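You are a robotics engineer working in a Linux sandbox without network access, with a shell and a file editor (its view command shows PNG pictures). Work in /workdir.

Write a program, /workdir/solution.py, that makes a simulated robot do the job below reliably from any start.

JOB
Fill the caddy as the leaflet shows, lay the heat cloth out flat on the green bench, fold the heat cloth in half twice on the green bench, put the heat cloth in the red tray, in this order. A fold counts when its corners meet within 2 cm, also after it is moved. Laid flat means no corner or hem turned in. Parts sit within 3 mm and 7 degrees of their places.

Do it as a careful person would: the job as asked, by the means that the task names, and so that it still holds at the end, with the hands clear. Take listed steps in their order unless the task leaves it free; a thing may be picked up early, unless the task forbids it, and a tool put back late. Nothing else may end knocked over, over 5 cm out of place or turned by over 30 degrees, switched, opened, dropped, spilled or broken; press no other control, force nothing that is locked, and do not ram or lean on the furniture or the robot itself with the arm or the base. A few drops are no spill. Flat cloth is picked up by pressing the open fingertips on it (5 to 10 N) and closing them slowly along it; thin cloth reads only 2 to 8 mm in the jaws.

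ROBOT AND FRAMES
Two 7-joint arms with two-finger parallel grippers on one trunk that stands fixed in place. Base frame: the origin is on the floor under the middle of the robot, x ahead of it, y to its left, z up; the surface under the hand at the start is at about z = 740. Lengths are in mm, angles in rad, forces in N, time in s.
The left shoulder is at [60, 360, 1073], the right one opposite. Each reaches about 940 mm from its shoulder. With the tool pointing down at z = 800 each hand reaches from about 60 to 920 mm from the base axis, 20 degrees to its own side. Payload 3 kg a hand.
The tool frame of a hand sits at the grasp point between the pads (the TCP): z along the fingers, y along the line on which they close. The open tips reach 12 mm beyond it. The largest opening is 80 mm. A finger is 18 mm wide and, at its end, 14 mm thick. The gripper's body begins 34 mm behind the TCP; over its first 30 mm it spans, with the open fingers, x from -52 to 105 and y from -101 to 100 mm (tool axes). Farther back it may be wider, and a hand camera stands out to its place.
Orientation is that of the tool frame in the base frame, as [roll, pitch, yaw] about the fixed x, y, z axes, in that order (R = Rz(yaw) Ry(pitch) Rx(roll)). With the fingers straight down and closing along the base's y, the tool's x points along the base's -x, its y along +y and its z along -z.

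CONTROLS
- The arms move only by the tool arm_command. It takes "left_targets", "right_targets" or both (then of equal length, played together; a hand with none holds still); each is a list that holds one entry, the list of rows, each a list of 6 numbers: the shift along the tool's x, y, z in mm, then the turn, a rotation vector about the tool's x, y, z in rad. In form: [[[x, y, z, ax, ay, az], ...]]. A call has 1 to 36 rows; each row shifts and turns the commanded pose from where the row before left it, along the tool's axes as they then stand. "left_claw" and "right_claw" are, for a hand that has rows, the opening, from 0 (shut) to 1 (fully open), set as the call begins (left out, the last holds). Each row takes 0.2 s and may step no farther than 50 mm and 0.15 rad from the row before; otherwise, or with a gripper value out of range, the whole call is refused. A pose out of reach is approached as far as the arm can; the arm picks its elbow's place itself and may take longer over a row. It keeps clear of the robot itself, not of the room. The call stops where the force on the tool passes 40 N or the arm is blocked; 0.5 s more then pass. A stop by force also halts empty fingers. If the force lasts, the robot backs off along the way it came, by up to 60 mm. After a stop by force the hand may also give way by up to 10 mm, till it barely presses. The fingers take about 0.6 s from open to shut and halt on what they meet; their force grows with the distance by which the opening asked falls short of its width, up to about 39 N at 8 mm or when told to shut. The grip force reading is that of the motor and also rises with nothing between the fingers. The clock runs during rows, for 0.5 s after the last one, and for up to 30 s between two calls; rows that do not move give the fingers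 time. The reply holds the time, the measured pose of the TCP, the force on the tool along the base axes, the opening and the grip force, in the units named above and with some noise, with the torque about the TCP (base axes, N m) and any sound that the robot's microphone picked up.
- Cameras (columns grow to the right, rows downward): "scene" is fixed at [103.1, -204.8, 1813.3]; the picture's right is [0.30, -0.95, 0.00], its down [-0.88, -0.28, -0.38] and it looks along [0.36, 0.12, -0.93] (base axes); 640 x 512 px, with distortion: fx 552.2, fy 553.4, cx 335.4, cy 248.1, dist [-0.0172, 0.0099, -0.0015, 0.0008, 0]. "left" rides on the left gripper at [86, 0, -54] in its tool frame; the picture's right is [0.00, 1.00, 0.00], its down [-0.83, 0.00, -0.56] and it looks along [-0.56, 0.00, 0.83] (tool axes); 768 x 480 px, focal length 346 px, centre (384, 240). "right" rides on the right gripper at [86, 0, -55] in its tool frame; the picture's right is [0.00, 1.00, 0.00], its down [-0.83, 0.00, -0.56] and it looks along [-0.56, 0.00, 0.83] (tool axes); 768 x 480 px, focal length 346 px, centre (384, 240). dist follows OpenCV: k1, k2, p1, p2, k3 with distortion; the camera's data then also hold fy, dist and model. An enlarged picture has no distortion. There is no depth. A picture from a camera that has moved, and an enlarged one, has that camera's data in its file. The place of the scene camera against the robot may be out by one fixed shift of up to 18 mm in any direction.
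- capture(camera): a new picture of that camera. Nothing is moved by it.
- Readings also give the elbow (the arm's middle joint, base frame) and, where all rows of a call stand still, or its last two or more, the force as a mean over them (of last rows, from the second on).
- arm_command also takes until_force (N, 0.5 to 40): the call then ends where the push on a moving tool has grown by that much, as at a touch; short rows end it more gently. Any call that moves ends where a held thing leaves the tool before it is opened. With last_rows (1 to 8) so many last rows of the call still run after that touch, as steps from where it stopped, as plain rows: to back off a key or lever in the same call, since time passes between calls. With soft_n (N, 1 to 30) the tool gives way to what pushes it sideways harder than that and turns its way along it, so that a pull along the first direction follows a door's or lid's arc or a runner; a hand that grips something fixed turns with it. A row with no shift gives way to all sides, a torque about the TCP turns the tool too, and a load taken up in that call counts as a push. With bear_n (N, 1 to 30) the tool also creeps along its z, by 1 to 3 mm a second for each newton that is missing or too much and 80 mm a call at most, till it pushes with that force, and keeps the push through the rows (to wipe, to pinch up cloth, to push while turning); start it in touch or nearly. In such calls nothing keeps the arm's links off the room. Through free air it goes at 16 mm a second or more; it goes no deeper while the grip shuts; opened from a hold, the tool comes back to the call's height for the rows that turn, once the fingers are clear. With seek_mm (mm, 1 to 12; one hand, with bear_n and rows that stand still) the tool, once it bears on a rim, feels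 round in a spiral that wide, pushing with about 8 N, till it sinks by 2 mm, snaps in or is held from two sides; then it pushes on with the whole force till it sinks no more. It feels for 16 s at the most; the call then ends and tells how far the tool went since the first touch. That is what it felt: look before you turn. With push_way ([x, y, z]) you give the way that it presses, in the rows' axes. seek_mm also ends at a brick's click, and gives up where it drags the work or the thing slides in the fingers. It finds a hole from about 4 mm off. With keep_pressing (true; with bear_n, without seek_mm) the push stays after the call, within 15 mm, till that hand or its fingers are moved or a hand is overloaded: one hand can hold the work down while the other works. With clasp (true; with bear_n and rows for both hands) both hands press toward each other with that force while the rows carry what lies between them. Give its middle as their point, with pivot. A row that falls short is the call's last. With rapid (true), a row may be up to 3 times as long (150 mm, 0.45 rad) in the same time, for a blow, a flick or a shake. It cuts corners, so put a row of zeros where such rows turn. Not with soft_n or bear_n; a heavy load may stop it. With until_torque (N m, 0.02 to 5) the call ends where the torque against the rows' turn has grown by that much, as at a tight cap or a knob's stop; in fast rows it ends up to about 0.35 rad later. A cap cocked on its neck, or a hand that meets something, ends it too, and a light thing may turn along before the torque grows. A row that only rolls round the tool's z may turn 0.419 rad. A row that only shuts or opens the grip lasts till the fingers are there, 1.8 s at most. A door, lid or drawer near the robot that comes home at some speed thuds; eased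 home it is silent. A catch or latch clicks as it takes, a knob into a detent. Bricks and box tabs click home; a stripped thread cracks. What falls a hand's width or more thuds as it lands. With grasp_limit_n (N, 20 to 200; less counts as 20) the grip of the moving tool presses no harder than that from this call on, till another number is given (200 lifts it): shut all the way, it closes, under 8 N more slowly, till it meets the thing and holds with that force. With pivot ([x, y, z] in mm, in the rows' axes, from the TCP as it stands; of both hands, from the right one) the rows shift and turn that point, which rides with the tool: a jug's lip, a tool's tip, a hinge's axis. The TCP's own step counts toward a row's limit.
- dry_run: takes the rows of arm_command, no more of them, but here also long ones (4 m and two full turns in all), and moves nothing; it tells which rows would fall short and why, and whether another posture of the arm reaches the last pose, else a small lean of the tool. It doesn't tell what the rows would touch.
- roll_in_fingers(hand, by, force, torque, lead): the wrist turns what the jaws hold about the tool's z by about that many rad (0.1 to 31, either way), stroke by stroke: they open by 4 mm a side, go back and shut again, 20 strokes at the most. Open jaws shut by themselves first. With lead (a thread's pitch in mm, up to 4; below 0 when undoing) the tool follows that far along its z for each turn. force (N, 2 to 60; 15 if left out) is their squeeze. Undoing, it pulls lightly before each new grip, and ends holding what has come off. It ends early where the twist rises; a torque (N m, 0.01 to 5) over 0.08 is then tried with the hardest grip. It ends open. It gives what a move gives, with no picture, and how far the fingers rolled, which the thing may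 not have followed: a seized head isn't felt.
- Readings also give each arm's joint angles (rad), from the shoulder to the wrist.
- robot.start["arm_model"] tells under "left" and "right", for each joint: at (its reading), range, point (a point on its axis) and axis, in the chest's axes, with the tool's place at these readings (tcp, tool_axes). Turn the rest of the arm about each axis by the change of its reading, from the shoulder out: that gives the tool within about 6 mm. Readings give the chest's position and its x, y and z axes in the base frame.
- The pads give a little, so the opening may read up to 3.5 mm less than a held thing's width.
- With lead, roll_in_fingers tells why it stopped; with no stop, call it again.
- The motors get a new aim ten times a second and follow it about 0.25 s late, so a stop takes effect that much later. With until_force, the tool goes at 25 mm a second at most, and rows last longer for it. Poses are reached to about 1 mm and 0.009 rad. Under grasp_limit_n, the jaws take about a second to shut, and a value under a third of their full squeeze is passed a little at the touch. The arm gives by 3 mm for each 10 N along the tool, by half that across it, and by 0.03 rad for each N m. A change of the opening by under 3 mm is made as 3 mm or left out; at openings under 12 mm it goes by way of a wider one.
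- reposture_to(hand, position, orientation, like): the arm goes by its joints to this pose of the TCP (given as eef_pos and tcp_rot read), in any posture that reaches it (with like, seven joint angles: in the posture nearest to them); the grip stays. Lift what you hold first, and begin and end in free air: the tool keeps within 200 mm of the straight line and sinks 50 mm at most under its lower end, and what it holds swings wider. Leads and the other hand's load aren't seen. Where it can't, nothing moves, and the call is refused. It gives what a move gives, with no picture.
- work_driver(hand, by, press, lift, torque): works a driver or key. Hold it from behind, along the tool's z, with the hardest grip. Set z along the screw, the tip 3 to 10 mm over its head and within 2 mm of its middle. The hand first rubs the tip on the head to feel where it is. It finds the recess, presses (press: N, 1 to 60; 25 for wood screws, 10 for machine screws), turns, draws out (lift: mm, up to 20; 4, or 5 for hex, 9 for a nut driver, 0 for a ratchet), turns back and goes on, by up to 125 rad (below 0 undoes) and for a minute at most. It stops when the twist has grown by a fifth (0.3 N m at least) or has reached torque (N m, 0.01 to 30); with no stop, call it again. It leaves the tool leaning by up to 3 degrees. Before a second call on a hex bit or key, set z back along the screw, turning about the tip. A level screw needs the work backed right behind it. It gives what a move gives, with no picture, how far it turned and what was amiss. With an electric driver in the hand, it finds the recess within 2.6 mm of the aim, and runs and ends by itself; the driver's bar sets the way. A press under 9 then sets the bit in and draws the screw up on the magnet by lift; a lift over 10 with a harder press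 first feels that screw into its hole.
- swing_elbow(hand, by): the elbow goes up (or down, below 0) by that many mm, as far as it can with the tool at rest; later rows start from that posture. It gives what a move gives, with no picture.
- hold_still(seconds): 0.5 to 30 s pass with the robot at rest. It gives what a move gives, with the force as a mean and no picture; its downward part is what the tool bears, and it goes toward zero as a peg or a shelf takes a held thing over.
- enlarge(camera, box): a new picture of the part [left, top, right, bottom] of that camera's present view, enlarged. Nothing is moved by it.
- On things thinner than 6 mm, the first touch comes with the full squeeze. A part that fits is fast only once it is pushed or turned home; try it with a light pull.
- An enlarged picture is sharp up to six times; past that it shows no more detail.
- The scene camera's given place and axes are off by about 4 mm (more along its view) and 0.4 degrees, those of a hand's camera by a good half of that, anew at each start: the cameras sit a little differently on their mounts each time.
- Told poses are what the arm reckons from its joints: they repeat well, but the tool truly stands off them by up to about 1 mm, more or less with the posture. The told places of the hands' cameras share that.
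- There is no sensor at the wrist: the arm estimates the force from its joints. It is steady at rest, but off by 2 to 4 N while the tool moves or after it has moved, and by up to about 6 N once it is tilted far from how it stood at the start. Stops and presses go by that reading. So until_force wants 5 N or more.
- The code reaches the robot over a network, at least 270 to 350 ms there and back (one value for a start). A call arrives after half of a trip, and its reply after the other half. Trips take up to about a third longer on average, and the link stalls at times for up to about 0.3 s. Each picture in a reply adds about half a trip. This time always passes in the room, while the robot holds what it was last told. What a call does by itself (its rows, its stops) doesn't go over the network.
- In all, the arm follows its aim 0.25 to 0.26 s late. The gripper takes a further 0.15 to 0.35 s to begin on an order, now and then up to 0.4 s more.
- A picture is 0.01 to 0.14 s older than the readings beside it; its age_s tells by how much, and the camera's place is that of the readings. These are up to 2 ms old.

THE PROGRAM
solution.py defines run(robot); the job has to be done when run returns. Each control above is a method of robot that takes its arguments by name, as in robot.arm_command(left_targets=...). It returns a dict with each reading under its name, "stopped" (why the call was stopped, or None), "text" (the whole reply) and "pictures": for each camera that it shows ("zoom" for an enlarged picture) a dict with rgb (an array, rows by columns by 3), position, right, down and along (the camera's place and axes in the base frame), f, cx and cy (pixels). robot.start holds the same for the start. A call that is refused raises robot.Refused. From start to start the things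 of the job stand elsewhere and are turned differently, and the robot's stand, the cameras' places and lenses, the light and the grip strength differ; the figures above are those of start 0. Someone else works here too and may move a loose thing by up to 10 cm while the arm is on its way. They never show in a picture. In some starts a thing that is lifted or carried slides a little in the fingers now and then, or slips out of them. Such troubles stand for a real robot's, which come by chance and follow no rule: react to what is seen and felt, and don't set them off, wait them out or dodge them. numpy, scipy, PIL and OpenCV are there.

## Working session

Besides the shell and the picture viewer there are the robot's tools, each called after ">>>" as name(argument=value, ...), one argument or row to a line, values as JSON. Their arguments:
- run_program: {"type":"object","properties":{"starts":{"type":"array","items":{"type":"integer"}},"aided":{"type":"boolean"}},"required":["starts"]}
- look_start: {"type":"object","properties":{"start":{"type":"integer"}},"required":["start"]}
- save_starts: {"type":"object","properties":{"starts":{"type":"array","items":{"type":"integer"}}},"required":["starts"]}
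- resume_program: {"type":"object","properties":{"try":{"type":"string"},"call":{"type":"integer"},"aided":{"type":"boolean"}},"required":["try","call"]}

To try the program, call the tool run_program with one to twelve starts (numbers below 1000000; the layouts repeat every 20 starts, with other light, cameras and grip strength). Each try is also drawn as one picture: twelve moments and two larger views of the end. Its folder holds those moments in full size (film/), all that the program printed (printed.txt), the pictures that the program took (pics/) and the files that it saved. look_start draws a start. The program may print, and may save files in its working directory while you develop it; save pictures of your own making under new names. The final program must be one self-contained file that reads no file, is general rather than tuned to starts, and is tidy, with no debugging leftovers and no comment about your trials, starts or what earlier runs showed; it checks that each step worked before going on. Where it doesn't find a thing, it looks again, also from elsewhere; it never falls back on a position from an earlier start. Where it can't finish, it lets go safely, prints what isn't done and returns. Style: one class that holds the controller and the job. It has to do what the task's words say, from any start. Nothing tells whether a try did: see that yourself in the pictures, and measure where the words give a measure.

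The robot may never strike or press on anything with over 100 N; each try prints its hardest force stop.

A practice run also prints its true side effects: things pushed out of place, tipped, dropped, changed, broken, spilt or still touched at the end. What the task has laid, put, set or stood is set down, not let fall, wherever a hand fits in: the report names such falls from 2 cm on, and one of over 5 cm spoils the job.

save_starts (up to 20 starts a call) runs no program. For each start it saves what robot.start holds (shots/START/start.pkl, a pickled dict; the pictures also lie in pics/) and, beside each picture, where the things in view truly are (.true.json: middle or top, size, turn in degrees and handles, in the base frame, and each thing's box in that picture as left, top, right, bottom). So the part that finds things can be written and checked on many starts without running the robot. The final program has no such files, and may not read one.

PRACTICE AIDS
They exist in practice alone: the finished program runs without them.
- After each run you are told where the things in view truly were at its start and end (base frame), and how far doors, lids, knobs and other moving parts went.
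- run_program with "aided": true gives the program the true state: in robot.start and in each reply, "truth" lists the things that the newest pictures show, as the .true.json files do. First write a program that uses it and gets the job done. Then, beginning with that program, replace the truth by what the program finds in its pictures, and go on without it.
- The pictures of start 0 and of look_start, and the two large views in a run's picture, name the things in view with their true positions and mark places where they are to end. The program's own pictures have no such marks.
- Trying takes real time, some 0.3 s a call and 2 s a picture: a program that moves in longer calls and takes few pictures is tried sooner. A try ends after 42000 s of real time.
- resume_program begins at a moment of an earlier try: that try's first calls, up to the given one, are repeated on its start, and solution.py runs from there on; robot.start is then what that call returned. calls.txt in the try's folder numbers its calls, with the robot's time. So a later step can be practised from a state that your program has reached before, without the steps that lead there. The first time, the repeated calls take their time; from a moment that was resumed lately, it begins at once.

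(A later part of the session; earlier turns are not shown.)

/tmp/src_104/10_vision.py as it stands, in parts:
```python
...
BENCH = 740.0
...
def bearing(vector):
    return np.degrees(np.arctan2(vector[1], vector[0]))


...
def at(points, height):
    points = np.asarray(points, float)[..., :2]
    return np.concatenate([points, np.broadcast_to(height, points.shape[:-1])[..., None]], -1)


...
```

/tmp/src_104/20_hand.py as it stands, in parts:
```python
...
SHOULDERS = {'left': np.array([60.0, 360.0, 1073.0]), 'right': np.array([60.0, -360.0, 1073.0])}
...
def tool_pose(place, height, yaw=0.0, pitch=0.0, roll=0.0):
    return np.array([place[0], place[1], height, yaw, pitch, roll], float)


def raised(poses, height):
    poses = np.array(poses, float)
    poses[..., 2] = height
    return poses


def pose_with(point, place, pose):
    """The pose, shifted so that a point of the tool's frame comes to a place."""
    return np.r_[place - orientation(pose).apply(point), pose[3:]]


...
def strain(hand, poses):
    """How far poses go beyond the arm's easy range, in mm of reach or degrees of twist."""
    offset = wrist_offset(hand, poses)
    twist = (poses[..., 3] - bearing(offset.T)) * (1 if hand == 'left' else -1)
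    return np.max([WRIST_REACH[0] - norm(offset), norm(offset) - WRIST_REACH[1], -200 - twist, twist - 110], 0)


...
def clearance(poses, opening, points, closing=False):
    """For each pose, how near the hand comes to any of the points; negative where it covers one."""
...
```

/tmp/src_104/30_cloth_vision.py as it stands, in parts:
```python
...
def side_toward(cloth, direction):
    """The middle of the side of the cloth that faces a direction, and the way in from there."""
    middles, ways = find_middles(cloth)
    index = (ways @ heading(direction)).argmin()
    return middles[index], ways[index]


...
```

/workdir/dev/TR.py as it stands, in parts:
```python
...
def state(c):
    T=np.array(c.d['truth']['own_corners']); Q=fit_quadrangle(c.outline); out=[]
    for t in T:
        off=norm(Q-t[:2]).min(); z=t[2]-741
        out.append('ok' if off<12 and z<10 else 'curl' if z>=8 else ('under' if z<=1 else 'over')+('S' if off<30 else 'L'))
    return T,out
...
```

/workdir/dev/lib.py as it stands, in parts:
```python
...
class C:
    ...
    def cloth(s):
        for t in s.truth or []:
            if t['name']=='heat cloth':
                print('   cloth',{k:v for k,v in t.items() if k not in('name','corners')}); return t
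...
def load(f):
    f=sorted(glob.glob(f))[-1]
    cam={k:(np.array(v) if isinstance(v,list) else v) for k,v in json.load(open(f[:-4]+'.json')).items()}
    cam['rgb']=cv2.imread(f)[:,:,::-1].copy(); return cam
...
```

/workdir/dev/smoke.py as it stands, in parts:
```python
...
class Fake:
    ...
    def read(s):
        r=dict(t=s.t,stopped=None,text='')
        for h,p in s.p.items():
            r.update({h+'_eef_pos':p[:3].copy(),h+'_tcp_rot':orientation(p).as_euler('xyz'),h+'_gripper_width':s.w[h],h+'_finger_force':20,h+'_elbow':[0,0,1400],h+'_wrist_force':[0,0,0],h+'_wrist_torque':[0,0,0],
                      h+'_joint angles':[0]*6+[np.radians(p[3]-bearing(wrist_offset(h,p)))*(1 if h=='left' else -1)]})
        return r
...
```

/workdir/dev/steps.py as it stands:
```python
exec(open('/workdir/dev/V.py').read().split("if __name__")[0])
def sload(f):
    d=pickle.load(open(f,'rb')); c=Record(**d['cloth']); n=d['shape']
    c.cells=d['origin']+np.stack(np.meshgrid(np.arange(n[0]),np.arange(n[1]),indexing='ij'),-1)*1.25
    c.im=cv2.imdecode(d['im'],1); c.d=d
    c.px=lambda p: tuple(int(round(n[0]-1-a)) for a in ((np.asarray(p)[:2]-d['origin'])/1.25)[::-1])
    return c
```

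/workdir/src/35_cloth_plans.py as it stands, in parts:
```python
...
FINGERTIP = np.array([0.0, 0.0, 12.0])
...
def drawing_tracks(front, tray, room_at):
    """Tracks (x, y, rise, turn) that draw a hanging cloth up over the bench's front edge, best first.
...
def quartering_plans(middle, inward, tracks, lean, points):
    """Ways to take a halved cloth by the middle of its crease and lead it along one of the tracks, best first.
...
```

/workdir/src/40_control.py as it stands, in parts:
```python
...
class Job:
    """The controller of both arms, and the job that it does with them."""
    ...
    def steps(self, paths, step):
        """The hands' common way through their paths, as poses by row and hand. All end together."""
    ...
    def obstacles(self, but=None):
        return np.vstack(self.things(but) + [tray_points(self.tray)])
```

```bash
cd /workdir && cat src/50_caddy.py dev/run_all.py dev/hooks.py dev/lab_q.py
```

```text
    # ------------------------------------------------------------ filling the caddy

    def survey(self, shift=0.0):
        """Views of the whole work area, with the bench, the leaflet, the tray and the caddy found in them."""
        views = [self.look_from((x - shift / 2, y + shift), 1230, pitch) for x, y, pitch in (
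            (450, -20, 34), (450, 250, 34), (450, 520, 34), (570, 540, 15), (570, 300, 15), (570, 60, 15))]
        self.cameras['left'].cast = colour_cast(views)
        for view in views:
            view.cast = self.cameras['left'].cast
        self.bench = find_bench(views)
        self.leaflet = find_leaflet(views, self.bench)
        self.tray = find_tray(views, self.bench)
        self.parking['right'][1] = max(self.tray[1] - 60, -480)
        self.caddy, _ = find_caddy(views, self.bench, (220, -250), (900, 720))
        cells = grid((200, -300), (900, 700), 10).reshape(-1, 2)
        self.covered = cells[blend(views, 'bench', at(cells, BENCH))[0] < 0.3]
        return views

    def calibrate_camera(self):
        """Use the caddy as a target, to learn how the left camera truly sits on its mount."""
        views = []
        for yaw, side, height in ((0, -90, 1040), (0, 50, 930), (-90, 0, 930), (-180, 0, 930)):
            self.reach('left', tool_pose(placed((-25, side), (*self.caddy[:2], yaw)), height, yaw), 930, opening=80)
            views.append(self.look('left', at(self.caddy, CADDY_TOP), 90))
        fit = calibrate(views, self.caddy)
        if fit is None:
            return None
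        self.cameras['left'].error, self.caddy = fit
        return dot_colours(views, self.caddy)

    def room_at(self, cells):
        """How far places are from the caddy, the leaflet and the tray."""
        return np.min([gap(box(self.caddy, np.negative(CADDY_HALF), CADDY_HALF), cells),
                       gap(box(self.leaflet, (0, -210), (193, 210)), cells),
                       gap(box(self.tray, (-115, -115), (115, 115)), cells)], 0)

    def find_loose(self, views, names):
        """Find the named parts where they stand on the bench."""
        cells = grid((200, -400), (900, 720), 2.5).reshape(-1, 2)
        cells = cells[(gap(self.bench, cells) < 0) & (self.room_at(cells) > 8)]
        for view in views:
            mount(view, self.cameras['left'].error)
        self.loose = [Record(name=name, pose=pose, sure=score > 0.5 and not self.failed_at(pose))
                      for name in dict.fromkeys(names)
                      for pose, score in find_parts(views, name, cells, names.count(name)) if score > 0.28]

    def failed_at(self, pose):
        """Whether a close look or a grip has already failed at about this place or tool pose."""
        return any(len(other) == len(pose) and norm((other - pose)[[0, 1, *range(3, len(pose))]]) < 30 for other in self.failures)

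    def hole_pose(self, hole):
        return np.append(placed(hole, self.caddy), self.caddy[2])

    def fill_caddy(self):
        """Tubes by the dots at their holes, then the candles, the block and the glue."""
        for shift in (0, 50, -50):
            views = self.survey(shift)
            colours = self.calibrate_camera()
            if colours:
                break
        else:
            raise Unfinished('the caddy was not found')
        places = dict(zip(colours, TUBE_HOLES))
        waiting = [Record(name=name, hole=hole, step=step, failures=0) for name, hole, step in zip(
            TUBE_COLOURS + ('candle', 'candle', 'block', 'glue'),
            [places[colour] for colour in TUBE_COLOURS] + CANDLE_HOLES + [BLOCK_HOLE, GLUE_HOLE],
            (1, 1, 1, 1, 2, 2, 3, 4))]
        self.find_loose(views, [slot.name for slot in waiting])
        while waiting:
            slot = min(waiting, key=lambda slot: (slot.step, slot.failures // 3))
            if self.seat_part(slot):
                waiting.remove(slot)
                self.seated.append(slot)
                waiting = waiting or self.empty_slots()
                if len(self.loose) >= len(waiting):
                    continue
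            slot.failures += 1
            if slot.failures > 8:
                raise Unfinished(f'the {slot.name} part could not be put in the caddy')
            views = self.survey(40 * (slot.failures % 3 - 1))
            self.find_loose(views, [slot.name for slot in waiting])
            if slot in waiting and not any(part.sure for part in self.loose if part.name == slot.name):
                self.right_part(views, slot.name)

    def empty_slots(self):
        """Look down on the caddy, and give back the slots in which no part shows."""
        self.loose, empty = [], self.seated
        for shift in ((0, 0), (-50, 40), (-50, -40)):
            views = [self.look_from(self.caddy[:2] + shift, 1200, target=at(self.caddy, CADDY_TOP + 50), half=110)]
            empty = [slot for slot in empty if top_shows(views, slot.name, self.hole_pose(slot.hole), HOLE_FLOOR) < 0.3]
            if not empty:
                break
        self.seated = [slot for slot in self.seated if slot not in empty]
        return empty

    def seat_part(self, slot):
        """Take a part to its hole, by way of a free spot on the bench if one grip will not do."""
        parts = [part for part in self.loose if part.name == slot.name]
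        if not parts:
            return False
        part = max(parts, key=lambda part: (
            part.sure, clearance(tool_pose(part.pose, 810), 30, self.obstacles(part))[0]))
        plan = self.plan_transfer(part, self.hole_pose(slot.hole), HOLE_FLOOR)
        if plan is None and self.move_aside(part):
            plan = self.plan_transfer(part, self.hole_pose(slot.hole), HOLE_FLOOR)
        if not (plan and self.pick_part(part, plan)):
            return False
        if self.insert_part(part, plan, slot.hole):
            return True
        if self.holds(part):
            self.set_down(part, plan.place[4])
        return False

    def free_spot(self):
        """A pose on the bench, in easy reach and clear of everything, turned as the caddy is."""
        cells = grid((250, -200), (750, 700), 20).reshape(-1, 2)
        cells = cells[np.abs(norm(cells - SHOULDERS['left'][:2]) - 480) < 100]
        room = np.minimum(KDTree(np.vstack([self.obstacles()[:, :2], self.covered])).query(cells)[0],
                          -gap(self.bench, cells))
        return np.append(cells[(np.minimum(room, 140) - 0.05 * norm(cells - self.caddy[:2])).argmax()], self.caddy[2])

    def plan_transfer(self, part, goal, floor):
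        """The best way to take a part to a goal that the arm can follow, or None."""
        for plan in plan_transfers(part.name, part.pose, goal, floor, self.obstacles(part)):
            path = np.vstack([self.way('left', self.pose('left'), plan.pick, 930),
                              self.way('left', plan.pick, plan.place, plan.carry)])
            if self.can_follow({'left': path}):
                return plan
        return None

    def move_aside(self, part):
        """Stand a part on a free spot."""
        plan = self.plan_transfer(part, self.free_spot(), BENCH)
        return bool(plan) and self.pick_part(part, plan) and self.set_down(part, plan.place[4])

    def pick_part(self, part, plan):
        """Look closely at a standing part and grip it."""
        kind = PARTS[part.name]
        above = raised(plan.pick, max(895, BENCH + kind.height + 65))
        for stand in (above, within_reach('left', above[None] + (0, 0, 30, np.sign(-40 - above[3]) * 50, 0, 0))[0]):
            self.reach('left', stand, 930, 2 * kind.radius + 14)
            pose, sure = fit_part(self.look('left', at(part.pose, BENCH + kind.height / 2), 70), part.name, part.pose)
            self.note('fit', part.name, pose, sure)
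            if sure > 0.52:
                yaw = plan.pick[3] + (wrap(pose[2] - plan.pick[3], 90) if kind.square else 0)
                grip = tool_pose(pose[:2] + heading(yaw) * plan.shift, plan.pick[2], yaw, plan.pick[4])
                return self.move({'left': raised(grip, above[2] - 10)}) and self.take(part, grip, at(pose, BENCH))
        self.failures.append(part.pose)
        return False

    def take(self, part, grip, foot):
        """Come down on a part and grip it. Notes where its foot then is in the tool's frame."""
        opening = self.width('left')
        if not self.move({'left': grip}, step=22, rest=1):
            return False
        self.grip(['left'], 0)
        if not self.holds(part):
            self.grip(['left'], opening)
            return False
        tcp, turn = self.tool('left')
        part.foot = turn.inv().apply(foot - tcp) * (1, 0, 1)
        self.loose = [other for other in self.loose if other is not part]
        return True

    def holds(self, part):
        return abs(self.width('left') - 2 * PARTS[part.name].radius + 1) < 3

    def foot(self, part):
        """Where the foot of the held part is."""
        tcp, turn = self.tool('left')
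        return tcp + turn.apply(part.foot)

    def carry(self, part, place, height, pose):
        """Bring the held part over a place. False if it is no longer in the fingers."""
        goal = pose_with(part.foot, at(place, height), pose)
        self.travel('left', goal, goal[2] - height + CARRY)
        return self.holds(part)

    def lower(self, part, place, height, pose):
        """Lower the foot of the held part toward a place and height, till it touches."""
        self.move({'left': pose_with(part.foot, at(place, height), pose)}, step=5, until_force=6)
        self.note('depth', self.foot(part)[2], self.force('left'), self.width('left'))

    def let_go(self):
        self.grip(['left'], self.width('left') + 5)
        self.move({'left': raised(self.pose('left'), 930)}, step=22)

    def set_down(self, part, pitch, upright=True):
        """Put the held part on a free spot of the bench, with the hand at a pitch."""
        spot, now = self.free_spot(), self.pose('left')
        height = pose_with(part.foot, at(spot, BENCH), tool_pose(spot, 0, 0, pitch))[2]
        poses, room, cost = grip_options(part.name, spot, height, pitch, 0, 40, self.obstacles())
        cost = cost - np.minimum(room, 30) + 0.05 * np.abs(poses[:, 3] - bearing(spot[:2] - SHOULDERS['left'][:2]) + 75)
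        for pose in poses[np.argsort(cost)[:np.sum(room > 8)]][::1 if PARTS[part.name].square else 4]:
            if self.can_follow({'left': self.way('left', now, pose, height - BENCH + CARRY)}):
                break
        else:
            raise Unfinished(f'there is no place to set the {part.name} part down')
        if not self.carry(part, spot, BENCH + 30, pose):
            return False
        self.lower(part, spot, BENCH - 10, pose)
        part.pose, part.sure = np.append(self.foot(part)[:2], spot[2]), True
        self.let_go()
        if upright:
            self.loose.append(part)
        return True

    def right_part(self, views, name):
        """Look for a part that lies on the bench, and stand it up."""
        doubtful = [part for part in self.loose if part.name == name]
        self.loose = [part for part in self.loose if part.name != name]
        cells = grid((200, -250), (900, 720), 3)
        allowed = (gap(self.bench, cells) < 10) & (self.room_at(cells) > 3) & ~heap(views, cells)
        for part in self.loose:
            allowed &= (norm(cells - part.pose[:2]) > 25) | (not part.sure)
        for _ in range(3):
            part = Record(name=name, pose=find_lying(views, name, cells, allowed)[0])
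            allowed &= norm(cells - part.pose[:2]) > 45
            for _ in range(3):
                part.pose = self.inspect_lying(name, part.pose)
                if part.pose is None:
                    break
                if self.handle_lying(part):
                    return
        self.loose += doubtful

    def inspect_lying(self, name, rough):
        """The pose of a lying part from close above, or None if it is not there."""
        yaw = bearing(rough[:2] - SHOULDERS['left'][:2])
        view = self.look_from(rough, 1100, yaw=yaw, target=at(rough, BENCH), half=110)
        cells = grid(rough[:2] - 100, rough[:2] + 100, 1.5)
        pose, score = find_lying([view], name, cells, (self.room_at(cells) > 3) & ~heap([view], cells))
        self.note('lying', name, pose, score)
        return top_forward(view, name, pose) if score > 0.45 else None

    def handle_lying(self, part):
        """Stand a lying part up (then True), or else make room around it."""
        for plan in plan_rightings(part.name, part.pose, self.obstacles()):
            if not self.failed_at(plan.pick) and self.can_follow({'left': self.way('left', self.pose('left'), plan.pick, 960)}):
                self.note('righting', plan)
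                if (self.travel('left', raised(plan.pick, 900), 960, 2 * PARTS[part.name].radius + 16)
                        and self.take(part, plan.pick, plan.foot)):
                    return self.set_down(part, plan.pitch, plan.upright) and plan.upright
                self.failures.append(plan.pick)
                self.reset_posture('left')
                return False
        near = [other for other in self.loose if norm(other.pose[:2] - part.pose[:2]) < 150]
        if near:
            self.move_aside(min(near, key=lambda other: norm(other.pose[:2] - part.pose[:2])))
        return False

    def refit_caddy(self, part):
        """Measure the caddy again, with a part in the hand. False if it was not where it had been."""
        def view_of(half):
            view = self.look('left', at(self.caddy, CADDY_TOP), half)
            hide(view, self.foot(part) + list(product((-17, 17), (-17, 17), (-15, PARTS[part.name].height))))
            return view

        view = view_of(100)
        for slot in self.seated:
            hide(view, part_points(slot.name, self.hole_pose(slot.hole), HOLE_FLOOR))
        pose, share = fit_outline([view], caddy_outline, self.caddy, (6, 4, 2, 1.2), True)
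        self.note('caddy', pose - self.caddy, share)
        if share > 0.55:
            self.caddy = pose
            return True
        self.move({'left': within_reach('left', raised([self.pose('left')], 1120))}, rest=1)
        self.caddy, _ = find_caddy([view_of(500)], self.bench, self.caddy[:2] - 240, self.caddy[:2] + 240)
        return False

    def insert_part(self, part, plan, hole):
        """Carry the held part over its hole, aim, and lower it till it stands in it."""
        planned = self.caddy[2]
        for _ in range(3):
            back = heading(plan.place[3]) * min(plan.place[4], 0) * 4  # keeps the caddy in view
            if not self.carry(part, self.hole_pose(hole)[:2] + back, CARRY, plan.place):
                return False
            if self.refit_caddy(part):
                break
        else:
            return False
        pose = plan.place + (0, 0, 0, wrap(self.caddy[2] - planned), 0, 0)
        place = self.hole_pose(hole)
        if not (self.move({'left': [pose_with(part.foot, at(place, height), pose)
                                    for height in (CARRY, CADDY_TOP + 30)]}, step=22)
                and self.move({'left': pose_with(part.foot, at(place, CADDY_TOP + 18), pose)}, step=6, rest=1)):
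            return False
        for seek in (3, 6, 0):
            self.lower(part, place, HOLE_FLOOR + (plan.drop or -5), pose)
            held = self.holds(part)
            if not held or self.foot(part)[2] < CADDY_TOP - 6:
                self.let_go()
                return held or self.is_seated(part.name, hole)
            if seek:
                down = orientation(pose).inv().apply(-UP).tolist()
                self.grip(['left'], 0, rows=3, bear_n=8, seek_mm=seek, push_way=down)
                place = self.foot(part)
        return False

    def is_seated(self, name, hole):
        """Whether the hand's camera, from where it is, shows the part standing on the hole's floor."""
        pose = self.hole_pose(hole)
        view = self.look('left', at(pose, HOLE_FLOOR + PARTS[name].height / 2), 80)
        fit, sure = fit_part(view, name, pose, HOLE_FLOOR)
        self.note('seated', name, fit - pose, sure)
        return sure > 0.45 and norm(fit[:2] - pose[:2]) < 3
LIMIT = 900
_see = Job.see_cloth
def _limited(self, place):
    if self.readings['t'] > LIMIT + getattr(self, 'grace', 0): raise Unfinished('dev time limit')
    return _see(self, place)
Job.see_cloth = _limited
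_fs = Job.fold_and_stow
def _graced(self, cloth):
    self.grace = 500; r = _fs(self, cloth); self.grace = 0; return r
Job.fold_and_stow = _graced
def body(job):
    try:
        job.fill_caddy(); save_state(job); job.note('CADDY DONE')
        job.tidy_cloth(); job.note('ALL DONE')
    finally: job.clear_hands()
def run(robot): guarded(Job(Spy(robot)), body)


# ---- dev hooks (not in the final file)
import os, pickle, time, traceback
np.set_printoptions(precision=2, suppress=True, linewidth=200)
def _note(self, *a):
    with open('log.txt', 'a') as f: f.write(f"[{self.readings['t']:.0f}] " + ' '.join(str(np.round(x, 2) if isinstance(x, (float, np.floating)) else x) for x in a).replace('array', '').replace('np.float64', '') + '\n')
Job.note = _note
def _trace(name, show=lambda s, r, a: ''):
    f = getattr(Job, name)
    def g(self, *a, **k):
        r = f(self, *a, **k); t = show(self, r, a)
        if t is not None: self.note(name, t)
        return r
    setattr(Job, name, g)
def _odd(s, r, a):
    extra = [l for l in s.readings['text'].split('\n') if not l.startswith(('t:', 'left_', 'right_', 'stops so far', 'chest', 'left joints', 'right joints'))]
    if r is False and 'as much as was asked' not in str(extra): return (extra, [(h, s.pose(h).round(), np.atleast_2d(a[0][h])[-1].round()) for h in a[0]])
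_trace('move', _odd)
_trace('can_follow', lambda s, r, a: None if r else 'no')
_trace('reset_posture')
_look = Job.look
def _keep(self, hand, *a, **k):
    v = _look(self, hand, *a, **k); self.nv = getattr(self, 'nv', 0) + 1
    os.makedirs('views', exist_ok=True)
    pickle.dump(dict(png=cv2.imencode('.png', v.rgb.astype(np.uint8))[1], hand=hand, told=v.told, focal=v.focal, centre=v.centre, cast=v.cast, err=self.cameras[hand].error,
                     pose=self.pose(hand), poses={h: self.pose(h) for h in SHOULDERS}, width=self.width(hand), t=self.readings['t'], truth=getattr(self.robot, 'last_truth', None),
                     known={k: getattr(self, k, None) for k in ('caddy', 'leaflet', 'bench', 'tray')}), open(f'views/{self.nv:03d}.pkl', 'wb'))
    return v
Job.look = _keep
class Spy:
    def __init__(s, robot): s.r = robot; s.last_truth = None; s.Refused = robot.Refused; s.start = robot.start
    def __getattr__(s, n):
        f = getattr(s.r, n)
        def g(**k):
            r = f(**k)
            if n in ('capture', 'enlarge') and r.get('truth') is not None: s.last_truth = r['truth']
            return r
        return g
def ortho(cloth):
    pts = at(cloth.cells, BENCH + np.where(cloth.mask, cv2.GaussianBlur(cloth.heights, (0, 0), 2), 1.5))
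    v = cloth.views[-1]; im = sample(v, v.rgb, pts); free = sample(v, v.free, pts) > 0.99
    for v in cloth.views[:-1]:
        im[~free] = sample(v, v.rgb, pts)[~free]; free |= sample(v, v.free, pts) > 0.99
    im = im * 170 / np.percentile(im[cloth.mask].max(-1), 80)
    return np.ascontiguousarray(np.clip(im, 0, 255).astype(np.uint8)[::-1, ::-1])
def _show(self, cloth, plan, tag=''):
    os.makedirs('steps', exist_ok=True); self.ns = getattr(self, 'ns', 0) + 1
    im = ortho(cloth); n = im.shape[0]
    px = lambda p: tuple(int(round(n - 1 - a)) for a in ((np.asarray(p)[:2] - cloth.cells[0, 0]) / 1.25)[::-1])
    truth = [t for t in (getattr(self.robot, 'last_truth', None) or []) if 'own_corners' in t]
    pickle.dump(dict(cloth={k: v for k, v in vars(cloth).items() if k not in ('views', 'cells')}, origin=cloth.cells[0, 0], shape=cloth.cells.shape, im=cv2.imencode('.jpg', im, [1, 95])[1], truth=truth and truth[0],
                     plan=plan, view=self.nv, t=self.readings['t'], known={k: getattr(self, k, None) for k in ('caddy', 'leaflet', 'bench', 'tray', 'square')}), open(f'steps/{self.ns:02d}.pkl', 'wb'))
    for t in truth:
        for i, c in enumerate(t['own_corners']): cv2.circle(im, px(c), 3, (0, 255, 255), -1); cv2.putText(im, str(i), px(np.array(c[:2]) + (4, -4)), 0, 0.6, (0, 255, 255), 2)
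    for hand, p in (plan.pinches.items() if plan else []):
        d = across(heading(p.along)) * p.opening / 2
        cv2.line(im, px(p.place - d), px(p.place + d), (255, 0, 255) if hand == 'left' else (255, 255, 0), 2)
    if hasattr(plan, 'track'):
        cv2.arrowedLine(im, px(plan.track[0]), px(plan.track[-1]), (255, 0, 255) if plan.hand == 'left' else (255, 255, 0), 2)
        for h, p in plan.pinches.items(): cv2.circle(im, px(p.place), 6, (255, 0, 255) if h == 'left' else (255, 255, 0), 1)
    cv2.putText(im, f"{self.ns} t{self.readings['t']:.0f} {cloth.share:.2f} {tag}", (4, 20), 0, 0.7, (255, 255, 255), 2)
    cv2.imwrite(f'steps/{self.ns:02d}.png', im[..., ::-1])
    self.note('STEP', self.ns, truth and np.round(truth[0]['own_corners']).tolist(), plan and {h: (p.round(), round(plan.pinches[h].opening)) for h, p in plan.poses.items()})
Job.show = _show
def save_state(job): pickle.dump({k: v for k, v in vars(job).items() if k not in ('robot', 'readings')}, open('state.pkl', 'wb'))
def restore(robot, src):
    job = Job(Spy(robot)); n = os.getcwd().split('start')[-1]
    vars(job).update(pickle.load(open(f'/workdir/runs/{src}_start{n}/state.pkl', 'rb'))); job.nv = job.ns = 0; job.parking['right'][1] = max(job.tray[1] - 60, -480)
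    return job
def guarded(job, f):
    try: f(job)
    except Unfinished as e: job.note('UNFINISHED', e)
    except Exception: job.note(traceback.format_exc()); print('CRASH')
    job.note('end')
def corners_now(job):
    job.robot.capture(camera='left')
    t = [t for t in job.robot.last_truth if 'own_corners' in t]
    return np.array(t[0]['own_corners']) if t else None
_trace('grip', lambda s, r, a: (s.readings['stopped'], [(h, s.pose(h)[:3], s.force(h), s.width(h)) for h in a[0]]) if s.readings['stopped'] else None)
def _truth(self):
    t = [t for t in (self.robot.capture(camera='scene').get('truth') or []) if 'own_corners' in t] if self.robot.start.get('truth') else []
    if not t: return None
    c = np.array(t[0]['own_corners']); d = sorted(round(float(norm(a - b))) for a, b in combinations(c, 2))
    if d[-1] < 120 or d[1] < 60: return (c - c[0] * (1, 1, 0) - (0, 0, 741)).astype(int).tolist() if d[-1] < 120 else '', d[-1:] if d[-1] < 120 else d[:2]
    return c.astype(int).tolist(), d
Job.truth = _truth
def _c4(self):
    t = [t for t in (self.robot.capture(camera='scene').get('truth') or []) if 'own_corners' in t] if self.robot.start.get('truth') else []
    return np.array(t[0]['own_corners']) if t else None
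def _mark(self, name, direction, plan=None):
    X = _c4(self); self.qplan = plan
    if X is not None: setattr(self, name, set(np.argsort(X[:, :2] @ heading(direction))[2:].tolist())); return getattr(self, name)
Job.mark = _mark
def _stack(self, paths, n):
    plan = getattr(self, 'qplan', None)
    if plan is None or n not in (3, 6, 14, 19): return
    X = _c4(self)
    if X is None: return
    I, B, A = self.inner, self.lower, {0, 1, 2, 3}
    try: order = [list(s)[0] for s in ((A - I) & B, I & B, I - B, A - I - B)]
    except IndexError: order = [0, 1, 2, 3]
    h, = paths; X = X[order]; d = max(norm(a - b) for a, b in combinations(X, 2)); z = X[:, 2] - 741; tip = X[:, 0] - self.pose(h)[0]; X = X - X[1]
    a, tw = plan.place[2] * (n > 6), plan.twist
    if n == 3: X[:, 0] = X[:, 2]
    self.note('stack', {3: 'hang', 6: 'drawn', 14: 'arc', 19: 'bent'}[n], (-X[:, :2] @ heading(a + tw)).round().astype(int), (-X[:, :2] @ heading(a - tw)).round().astype(int), z.astype(int), round(d), self.width(h), tip.round() if n == 3 else '')
Job.stack = _stack
def _elbow(s, r, a):
    low = [(h, np.round(s.readings[h + '_elbow']), s.pose(h).round()) for h in a[0] if s.readings.get(h + '_elbow', [0, 0, 1e4])[2] < 1150]
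    if low and s.readings['t'] > getattr(s, 'te', 0): s.te = s.readings['t'] + 30; return 'ELBOW', low
_trace('move', _elbow)
SRC='113'
def sload(f):
    d=pickle.load(open(f,'rb')); c=Record(**d['cloth']); n=d['shape']
    c.cells=d['origin']+np.stack(np.meshgrid(np.arange(n[0]),np.arange(n[1]),indexing='ij'),-1)*1.25
    return c
def begin(job):
    import re
    n=os.getcwd().split('start')[-1]; d=f'/workdir/runs/{SRC}_start{n}'; L=open(d+'/log.txt').read()
    m=re.search(r'halve to \[\s*(\S+)\s+(\S+)\s+([-\d.]+)\s*\] (\{.*\})',L); crease=float(m[3]); job.inner=eval(m[4])
    k=int(re.search(r'FOLDED 330.*\n\[\d+\] STEP (\d+)',L)[1]); cloth=sload(f'{d}/steps/{k:02d}.pkl')
    job.parking['right'][1]=-350
    middle,inward=side_toward(cloth,crease); tracks=drawing_tracks(job.bench[:,0].min(),job.tray_home,job.room_at)
    plan=job.approach(plan for lean in (22,11,33,0) for plan in quartering_plans(middle,inward,tracks,lean,job.obstacles())[:12])
    hand,=plan.poses; job.mark('lower',plan.poses[hand][3]-plan.paths[hand][2][3],plan)
    job.pinch(plan.poses,{hand:10},7); plan.hand=hand; plan.path=plan.paths[hand]; plan.front=job.bench[:,0].min()
    return plan
def tips(job,tag,n=1,wait=0):
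    for i in range(n):
        X=_c4(job); I,B,A=job.inner,job.lower,{0,1,2,3}; order=[list(s)[0] for s in ((A-I)&B,I&B,I-B,A-I-B)]
        job.note(tag,X[order,0].astype(int),(X[order,2]-741).astype(int),job.pose('right')[0].round())
        if wait: job.robot.hold_still(seconds=wait)
def go(job,P,step,rest=0): return job.move({'right':np.atleast_2d(P)},step=step,rest=rest)
def run(robot):
    job=restore(robot,SRC); guarded(job,lambda job: exp(job,begin(job)))
def station(q,ahead,rise):
    H=q.path[2].copy(); H[0]+=q.front+ahead-(H[:3]+orientation(H).apply(FINGERTIP))[0]; H[2]+=rise-265; return H
def partial(job,q,depth,back=30,last=290):
    r=213-depth
    go(job,station(q,-back,265),25,5); job.stack(q.paths,3)
    go(job,station(q,-back,r),15,1)
    R=np.hypot(back,r); a0=np.arctan2(r,-back)
    go(job,[station(q,R*np.cos(a),R*np.sin(a)) for a in np.linspace(a0,np.arcsin(16/R),7)[1:]],18); tips(job,'down')
    go(job,station(q,last,16),18); job.stack(q.paths,6)
def full(job,q,back=30):
    go(job,station(q,-back,265),25,5); job.stack(q.paths,3)
    go(job,station(q,-back,31),20); go(job,[station(q,15-back,16),station(q,290,16)],18); job.stack(q.paths,6)
def relift(job,q): go(job,[station(q,230,130),station(q,130,265)],18)
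def zig(job,q,amp=30,drop=14,back=30,step=12):
    go(job,station(q,-back,265),25,5); job.stack(q.paths,3)
    go(job,[station(q,-back+amp*(-1)**i,r) for i,r in enumerate(np.arange(225,60,-drop))],step)
    go(job,station(q,-back,31),15); tips(job,'lowest'); go(job,[station(q,15-back,16),station(q,290,16)],18); job.stack(q.paths,6)
```

```bash
cd /workdir && grep -nE "halve to|ironed|FOLDED|quarter|pinch|can_follow|move \(|kinds|ATTEMPT" runs/113_start188/log.txt | tail -32 | cut -c1-260; echo ----; grep -nE "FOLDED|quarter|fin|drawn|move \(|ATTEMPT|tray" runs/113_start192/log.txt | tail -16 | cut -c1-420
```

```text
28:[313] ATTEMPT 0
33:[352] kinds {'right': 'corner', 'left': 'corner'}
34:[364] pinch [('right', (754.4), 2.4, 32.9), ('left', (757.0), 6.4, 25.7)]
42:[425] kinds {'left': 'corner', 'right': 'corner'}
43:[438] pinch [('left', (755.6), 1.8, 9.9), ('right', (755.6), 2.4, 32.9)]
56:[544] halve to [530.    10.   -94.46] {1, 2}
57:[558] pinch [('left', (754.1), 2.4, 33.1), ('right', (755.4), 2.4, 32.9)]
58:[578] move ('ELBOW', [('left', ([ 332.,  190., 1137.]), ([ 674.,  -86.,  754., -185.,    0.,   -0.]))])
59:[578] ironed ('', [2, 12])
61:[603] FOLDED 330.0 [169.38 170.93 335.67 335.89] [0.58 1.9  9.52 2.5 ] [9.0, 10.0, 11.0, 10.0] ('', [2, 12])
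67:[642] kinds {'left': 'corner', 'right': 'corner'}
68:[652] move (['stopped in row 3 (left hand): the held thing left the tool; the commanded pose is now the measured one'], [('left', ([ 683.,   67.,  754., -190.,    0.,    2.]), ([ 683.,   66.,  757., -190.,    0.,    2.])), ('right', ([380.,  90., 755.,  -3.
69:[654] pinch [('left', (754.5), 2.4, 27.7), ('right', (758.1), 2.8, 33.4)]
74:[683] ATTEMPT 1
79:[724] kinds {'left': 'hem', 'right': 'corner'}
80:[736] pinch [('left', (754.4), 11.2, 33.0), ('right', (759.2), 4.8, 21.2)]
88:[795] kinds {'left': 'corner', 'right': 'corner'}
89:[808] pinch [('left', (755.7), 2.4, 33.2), ('right', (756.7), 2.4, 33.3)]
----
28:[296] ATTEMPT 0
29:[325] tray [ 488. -426.    0.] [ 488. -426.]
72:[709] FOLDED 330.0 [168.1  169.1  331.09 337.97] [4.   4.34 2.48 2.96] [10.0, 5.0, 10.0, 9.0] ('', [4, 4])
75:[721] quarter to [ 569.01 -104.51  -70.  ] right [555.23 -68.09 754.53   1.51  22.     0.  ] [ 215.     29.31 1016.05   90.    -23.      0.  ] {2, 3}
79:[760] stack drawn [ -7   0  -4 -11] [-1  0  1  2] [0 2 6 5] 11 3.9 
82:[776] quartered ([[0, 0, 6], [-5, -5, 5], [0, -4, 0], [2, 2, 2]], [10])
83:[801] tray [ 488. -339.    0.] [ 488. -336.    0.]
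87:[818] FOLDED 165.0 [163.85 169.51 171.47 173.42] [3.5  8.01 1.45 7.81] [12.0, 15.0, 11.0, 10.0] ([[0, 0, 6], [-5, -5, 5], [0, -4, 0], [2, 2, 2]], [10])
89:[818] fin [ 599.41 -199.74] corner [ 610.96 -220.33] angle -69.32
91:[836] move (['stopped in row 5 (right hand): the force on the tool passed its limit at 47 N (the readings are from after the stop); the commanded pose is now the measured one'], [('right', ([ 597., -210.,  782.,  156.,    0.,    1.]), ([ 594., -211.,  756.,  156.,    0.,    0.]))])
92:[836] drawn False 36.6 ([[0, 0, 6], [-5, -5, 5], [0, -4, 0], [2, 2, 2]], [10]) [ 415.88 -411.12  763.5    90.73    0.      0.  ]
93:[841] ATTEMPT 1
94:[866] tray [ 491. -423.    0.] [ 488. -426.]
100:[906] move ('ELBOW', [('left', ([ 313.,  168., 1149.]), ([ 665.,  -74.,  755., -116.,   -0.,   -2.]))])
107:[964] tray [ 491. -336.    0.] [ 488. -336.    0.]
```

```bash
cd /workdir && cat dev/EAR2.py dev/FL.py; cat build.sh; ls dev src/final 2>/dev/null
```

```text
import sys,re; exec(open('/workdir/dev/steps.py').read())
rows=[]
for run in sys.argv[1:]:
  for f in sorted(glob.glob(f'/workdir/runs/{run}_start*/steps/*.pkl')):
    c=sload(f)
    if c.share<0.93 or not c.d['truth'] or (c.d['plan'] is not None and hasattr(c.d['plan'],'turn')): continue
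    T=np.array(c.d['truth']['own_corners']); Q,tips,ways=find_corners(c); S=norm(np.roll(Q,-1,0)-Q); tree=KDTree(c.outline)
    off=max(norm(T[:,:2]-q).min() for q in Q); ts=norm(T-np.roll(T,1,0)).min(); tz=T[:,2].max()-741
    ins=max(cv2.pointPolygonTest(np.float32(c.outline),tuple(map(float,t[:2])),True) for t in T)
    g=tree.query(Q)[0].max(); h=max(height_near(c,t-w*6,6,50) for t,w in zip(tips,ways))
    hem=np.vstack([np.linspace(a,b,40)[3:-3] for a,b in zip(Q,np.roll(Q,-1,0))]); d=tree.query(hem)[0].max()
    ts2=norm(tips-np.roll(tips,1,0)).min()
    rows.append((f[14:].replace('_start',':').replace('/steps/',':')[:-4],off,ts,tz,ins,g,S.min(),d,h,ts2,c.share,len(find_flaws(c))))
pickle.dump(rows,open('/tmp/ear2.pkl','wb'))
# FL.py RUN... : state accepted as flat vs. result of the first fold
import sys,re; exec(open('/workdir/dev/steps.py').read())
for run in sys.argv[1:]:
  for d in sorted(glob.glob(f'/workdir/runs/{run}_start*')):
    L=open(d+'/log.txt').read()
    for m in re.finditer(r'flaws (.*)\n\[\d+\] STEP (\d+) (\[\[.*?\]\]) None\n(?:.*\n){1,14}?\[\d+\] ironed (.*)',L):
        c=np.array(eval(m[3])); s=np.linalg.norm(c-np.roll(c,1,0),axis=1).round().astype(int)
        fl=re.findall(r'\]\), (\d+), (\d+), (\d+), \'(T?)\', \(?(\d)',m[1].replace('np.int64',''))
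        print(d.split('/')[-1].replace('_start',':'),m[2],s,(c[:,2]-741).astype(int),[' '.join(f) for f in fl],m[4][-12:])
#!/bin/bash
# build.sh [dev-run-file]
cd /workdir
if [ -n "$1" ]; then cat src/*.py dev/hooks.py dev/$1.py > solution.py; else cat src/*.py src/final/run.py > solution.py; fi
python -m py_compile solution.py && wc -l solution.py
dev:
A1.py
EAR.py
EAR2.py
FL.py
G.py
H.py
HANG.py
K.py
L.sh
L2.sh
L3.sh
LL.sh
P1.py
P2.py
Q.py
Q2.py
Q3.py
S.py
SC.py
TR.py
U.py
V.py
W.py
W.sh
W3.sh
X.sh
Z.py
__pycache__
data.py
ed.py
heaps.py
hooks.py
lab_base.py
lab_q.py
lay.py
layouts.pkl
lib.py
mk.sh
mont.py
mq.sh
params.txt
plotlay.py
pstat.py
run_all.py
run_caddy.py
run_drop.py
run_fold.py
run_hang.py
run_lab.py
run_lab0.py
run_lab2.py
run_look.py
run_mid.py
run_relays.py
run_resume.py
run_rev.py
run_rub.py
run_spread.py
run_sweep.py
run_sym.py
run_tent.py
run_wide.py
smoke.py
steps.py
tflaw.py
tholds.py
tlay.py
tlying.py
tmid.py
tparts.py
tplan.py
truth.py
tslip.py
tsurvey.py
tv.py
two.py
variants.txt
```

```bash
cd /workdir && cat dev/steps.py dev/smoke.py | head -60; cat > /tmp/t188.py <<'E'
exec(open('/workdir/dev/steps.py').read())
import re
d='/workdir/runs/113_start188'; L=open(d+'/log.txt').read()
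k=int(re.search(r'FOLDED 330.*\n\[\d+\] STEP (\d+)',L)[1]); cloth=sload(f'{d}/steps/{k:02d}.pkl')
st=pickle.load(open(d+'/state.pkl','rb')) if 0 else None
kn=cloth.d['known']; print(kn)
job=Job.__new__(Job); vars(job).update(kn); job.loose=[]; job.seated=[]
middle,inward=side_toward(cloth,-94.46); print(middle,inward)
tracks=drawing_tracks(job.bench[:,0].min(),job.tray,job.room_at); pts=job.obstacles()
for lean in (22,11,33,0):
    spot=middle+inward*17
    for hand,side,turns in product(SHOULDERS,(1,-1),(-360,0,360)):
        pinch = pose_with(FINGERTIP, at(spot, BENCH + 3.4), tool_pose(spot, 0, bearing(inward * side) + turns, -lean * side))
        lift = pinch + [np.r_[inward * 30, 120, 0, 10 * side, 0], np.r_[inward * 140, 265, 0, 45 * side, 0]]
        s=strain(hand, np.vstack([pinch, raised(pinch, 900), lift]))
        if s.max()<30: print(lean,hand,side,turns,s.round(),clearance(pinch,42,pts))
    print(len(quartering_plans(middle,inward,tracks,lean,pts)))
E
python /tmp/t188.py; sed -n 56,68p runs/113_start188/log.txt | cut -c1-250
```

```text
exec(open('/workdir/dev/V.py').read().split("if __name__")[0])
def sload(f):
    d=pickle.load(open(f,'rb')); c=Record(**d['cloth']); n=d['shape']
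    c.cells=d['origin']+np.stack(np.meshgrid(np.arange(n[0]),np.arange(n[1]),indexing='ij'),-1)*1.25
    c.im=cv2.imdecode(d['im'],1); c.d=d
    c.px=lambda p: tuple(int(round(n[0]-1-a)) for a in ((np.asarray(p)[:2]-d['origin'])/1.25)[::-1])
    return c
import os,subprocess; subprocess.run(['/workdir/build.sh','run_all']); os.makedirs('/tmp/smoke',exist_ok=True); os.chdir('/tmp/smoke'); open('log.txt','w')
exec(open('/workdir/dev/steps.py').read()); exec(open('/workdir/solution.py').read())
PARKED={'left': tool_pose((400, 330), 1080, -40), 'right': tool_pose((400, -350), 1080, 20)}
class Fake:
    Refused=KeyError; start={}
    def __init__(s): s.p={h:PARKED[h].copy() for h in PARKED}; s.w={h:80 for h in PARKED}; s.t=0
    def read(s):
        r=dict(t=s.t,stopped=None,text='')
        for h,p in s.p.items():
            r.update({h+'_eef_pos':p[:3].copy(),h+'_tcp_rot':orientation(p).as_euler('xyz'),h+'_gripper_width':s.w[h],h+'_finger_force':20,h+'_elbow':[0,0,1400],h+'_wrist_force':[0,0,0],h+'_wrist_torque':[0,0,0],
                      h+'_joint angles':[0]*6+[np.radians(p[3]-bearing(wrist_offset(h,p)))*(1 if h=='left' else -1)]})
        return r
    def arm_command(s,**k):
        for h in s.p:
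            rows=k.get(h+'_targets',[[]])[0]; assert len(rows)<=36
            for r in rows:
                r=np.array(r); assert norm(r[:3])<=50 and norm(r[3:])<=0.15,r
                R=orientation(s.p[h]); e=(R*Rotation.from_rotvec(r[3:])*DOWN.inv()).as_euler('ZYX',degrees=True); e[0]=s.p[h][3]+wrap(e[0]-s.p[h][3]); s.p[h]=np.r_[s.p[h][:3]+R.apply(r[:3]),e]
            if h+'_claw' in k: s.w[h]=max(k[h+'_claw']*80,6)
            s.t+=0.2*len(rows)
        return s.read()
    def dry_run(s,**k): return dict(text='every row is in reach')
def fake_job(run):
    job=Job.__new__(Job); job.robot=Fake(); job.readings=job.robot.read(); job.parking=PARKED; job.nv=0; job.avoided=[]; job.look=lambda *a: None; vars(job).update(pickle.load(open(f'/workdir/runs/{run}/state.pkl','rb'))); return job
def rect(pose,a,b):
    cells=grid(np.array(pose[:2])-260,np.array(pose[:2])+260,1.25); mask=gap(box(pose,(-a/2,-b/2),(a/2,b/2)),cells)<0
    return Record(cells=cells,mask=mask,heights=np.float32(mask*1.5),outline=outline_of(mask,cells),centre=np.array(pose[:2]),share=a*b/330**2)
Job.show=lambda s,c,p,t='': s.note(t,p and {h:q.round() for h,q in p.poses.items()})
def _cloth_w(s, **k):
    r=_ac(s, **k)
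    for h in s.p:
        if s.w[h]==6: s.w[h]=4.2
    return s.read()
_ac=Fake.arm_command; Fake.arm_command=_cloth_w
if __name__=='__main__':
  for run in sys.argv[1:]:
   for shear in (0.03,):
    job=fake_job(run); t=time.time(); job.loose=[]; job.tray=np.array(job.tray if job.tray_home is None else job.tray_home); job.tray_home=job.tray.copy(); job.see_tray=lambda: None; job.truth=lambda: None
    job.square,room=work_square(job.free_room,job.obstacles())
    if room<32: job.tray[1]-=90; job.square,room=work_square(job.free_room,job.obstacles())
    c=rect(job.square,330,330); c.outline=c.outline+shear*(c.outline-c.centre)[:,::-1]*(1,0)
    job.see_cloth=lambda p: c
    h=job.halve(c); q=job.quarter(rect(h,165,330),h[2]); job.tray=job.tray_home
    ok=q and job.stow(rect(np.r_[q.place[:2],q.place[2]+45],165,165),q.place[2],q.twist)
    print(run[4:],job.tray.round(),'sq',job.square,room.round(),'half',h.round(),'q',q and (q.place.round(),q.twist,*[(a[0],p[3:5].round(),q.paths[a][2].round(),round(q.cost)) for a,p in q.poses.items()]),ok,job.pose('right').round()[[0,1,3]],round(time.time()-t,1))
    if os.environ.get('Q'): continue
    job.make_room(); job.note=lambda *a: None; t=time.time()
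    c=rect(job.square,330,305); c.share=.93; res=[]
    job.show=lambda c,p,t='': res.append((t,p and len(p.poses),p and round(p.cost)))
    for f in find_flaws(c): job.rub(c,smoothing(f,0),f.way,True)
    _lay=Job.lay; job.lay=lambda paths: (res.append(('lay',[p[-1].round().tolist() for p in paths.values()])),_lay(job,paths))
    job.relay(rect(job.square,330,330),find_holds(rect(job.square,330,330)),shear>0)
    c=rect(job.square+(0,0,45),165,165); job.unfold(c,job.square[2]); print('   ',res,round(time.time()-t,1))
{'caddy': array([490.47, 328.94, 271.34]), 'leaflet': array([766., 410.,   4.]), 'bench': array([[ 325., -510.],
       [1030., -510.],
       [1030.,  710.],
       [ 325.,  710.]]), 'tray': array([ 542., -285.,    0.]), 'square': array([530.,  30.,   0.])}
[544] halve to [530.    10.   -94.46] {1, 2}
[558] pinch [('left', (754.1), 2.4, 33.1), ('right', (755.4), 2.4, 32.9)]
[578] move ('ELBOW', [('left', ([ 332.,  190., 1137.]), ([ 674.,  -86.,  754., -185.,    0.,   -0.]))])
[578] ironed ('', [2, 12])
[603] cloth (([528.46,  11.36]), (0.5292269283746557))
[603] FOLDED 330.0 [169.38 170.93 335.67 335.89] [0.58 1.9  9.52 2.5 ] [9.0, 10.0, 11.0, 10.0] ('', [2, 12])
[603] STEP 6 [[369.0, 107.0, 748.0], [368.0, 95.0, 746.0], [699.0, 75.0, 746.0], [701.0, 75.0, 747.0]] None
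[611] STEP 7 [[369.0, 107.0, 748.0], [368.0, 95.0, 746.0], [699.0, 75.0, 746.0], [701.0, 75.0, 747.0]] None
[623] cloth (([528.44,  11.08]), (0.5292269283746557))
[623] square [530.  30.   0.] 35.0 [ 542. -285.    0.]
[642] STEP 8 [[369.0, 107.0, 748.0], [368.0, 95.0, 746.0], [699.0, 75.0, 746.0], [701.0, 75.0, 747.0]] {'left': (([ 683.,   65.,  753., -190.,    0.,    2.]), 39), 'right': (([380.,  91., 753.,  -4.,   0.,  -2.]), 39)}
[642] kinds {'left': 'corner', 'right': 'corner'}
[652] move (['stopped in row 3 (left hand): the held thing left the tool; the commanded pose is now the measured one'], [('left', ([ 683.,   67.,  754., -190.,    0.,    2.]), ([ 683.,   66.,  757., -190.,    0.,    2.])), ('right', ([380.,  90., 755Traceback (most recent call last):
  File "/tmp/t188.py", line 7, in <module>
    job=Job.__new__(Job); vars(job).update(kn); job.loose=[]; job.seated=[]
        ^^^
NameError: name 'Job' is not defined
```

```bash
cd /workdir && sed -i '1s|.*|__name__="x"; exec(open("/workdir/dev/smoke.py").read())|' /tmp/t188.py && python /tmp/t188.py | tail -32
```

```text
2230 solution.py
{'caddy': array([490.47, 328.94, 271.34]), 'leaflet': array([766., 410.,   4.]), 'bench': array([[ 325., -510.],
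       [1030., -510.],
       [1030.,  710.],
       [ 325.,  710.]]), 'tray': array([ 542., -285.,    0.]), 'square': array([530.,  30.,   0.])}
[523.7  -72.12] [0.07 1.  ]
22 left 1 0 [23. 23. 19. -2.] [-6.8]
22 left -1 0 [ -80.  -90. -133. -128.] [43.54]
22 right 1 0 [-140. -140. -146.  -45.] [-6.8]
0
11 left 1 0 [21. 21. 16. -6.] [13.06]
11 left -1 0 [-108. -117. -146. -124.] [55.2]
11 right 1 0 [-144. -144. -149.  -19.] [13.06]
0
33 left 1 0 [25. 25. 22.  2.] [-7.09]
33 left -1 0 [ -50.  -64. -107. -132.] [29.02]
33 right 1 0 [-136. -136. -142.  -73.] [-7.09]
33 right -1 0 [ 6.  6. 12. 29.] [29.02]
0
0 left 1 0 [ 18.  18.  12. -10.] [35.41]
0 left -1 0 [-135. -144. -142. -120.] [68.38]
0 right 1 0 [-147. -147. -153.    4.] [35.41]
0
```

```bash
cd /workdir && cat >> /tmp/t188.py <<'E'
home=job.tray.copy(); job.tray=home-(0,90,0); tracks=drawing_tracks(job.bench[:,0].min(),home,job.room_at); pts=job.obstacles()
for lean in (22,11,33,0):
    P=quartering_plans(middle,inward,tracks,lean,pts); print('slid',lean,len(P),[(list(p.poses),p.place.round(),p.twist) for p in P[:2]])
job.tray=home; tracks=drawing_tracks(job.bench[:,0].min(),home,job.room_at)
P=quartering_plans(middle,inward,tracks,11,job.obstacles()[:-80]); print('no tray',len(P))
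E
python /tmp/t188.py | tail -5; grep -h "quarter to" runs/113_start*/log.txt | cut -c1-170
```

```text
slid 22 0 []
slid 11 2 [(['right'], array([568., -79., -50.]), np.float64(45.0)), (['right'], array([568., -75., -55.]), np.float64(45.0))]
slid 33 2 [(['right'], array([564., -24., -70.]), np.float64(45.0)), (['left'], array([564., -24., -70.]), np.float64(45.0))]
slid 0 0 []
no tray 2
[720] quarter to [ 519.01 -173.51  -70.  ] right [ 449.62 -173.18  754.53   23.73  -22.      0.  ] [ 190.    -30.31 1016.05   90.     23.      0.  ] {1, 2}
[535] quarter to [644.01 -71.51 -70.  ] right [462.52 -72.73 754.53 183.41  22.     0.  ] [ 315.     62.31 1016.05   90.    -23.      0.  ] {0, 3}
[694] quarter to [ 519.01 -125.51  -70.  ] right [558.97 -60.43 754.53 170.66 -22.     0.  ] [ 190.     17.69 1016.05   90.     23.      0.  ] {0, 3}
[672] quarter to [ 543.47 -126.3   -55.  ] right [493.18 -97.8  755.18  92.54 -11.     0.  ] [ 215.    -14.29 1014.95   90.     34.      0.  ] {2, 3}
[721] quarter to [ 569.01 -104.51  -70.  ] right [555.23 -68.09 754.53   1.51  22.     0.  ] [ 215.     29.31 1016.05   90.    -23.      0.  ] {2, 3}
[651] quarter to [ 614.01 -122.51  -70.  ] right [421.36 -68.25 754.53 177.04  22.     0.  ] [ 255.     11.31 1016.05   90.    -23.      0.  ] {0, 3}
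[846] quarter to [ 524.01 -101.51  -70.  ] right [578.76 -69.93 754.53   1.57  22.     0.  ] [ 192.5    32.31 1016.05   90.    -23.      0.  ] {1, 2}
[650] quarter to [ 524.01 -221.51  -70.  ] right [576.78 -54.1  754.53 196.62 -22.     0.  ] [ 192.5   -78.31 1016.05   90.     23.      0.  ] {0, 3}
```

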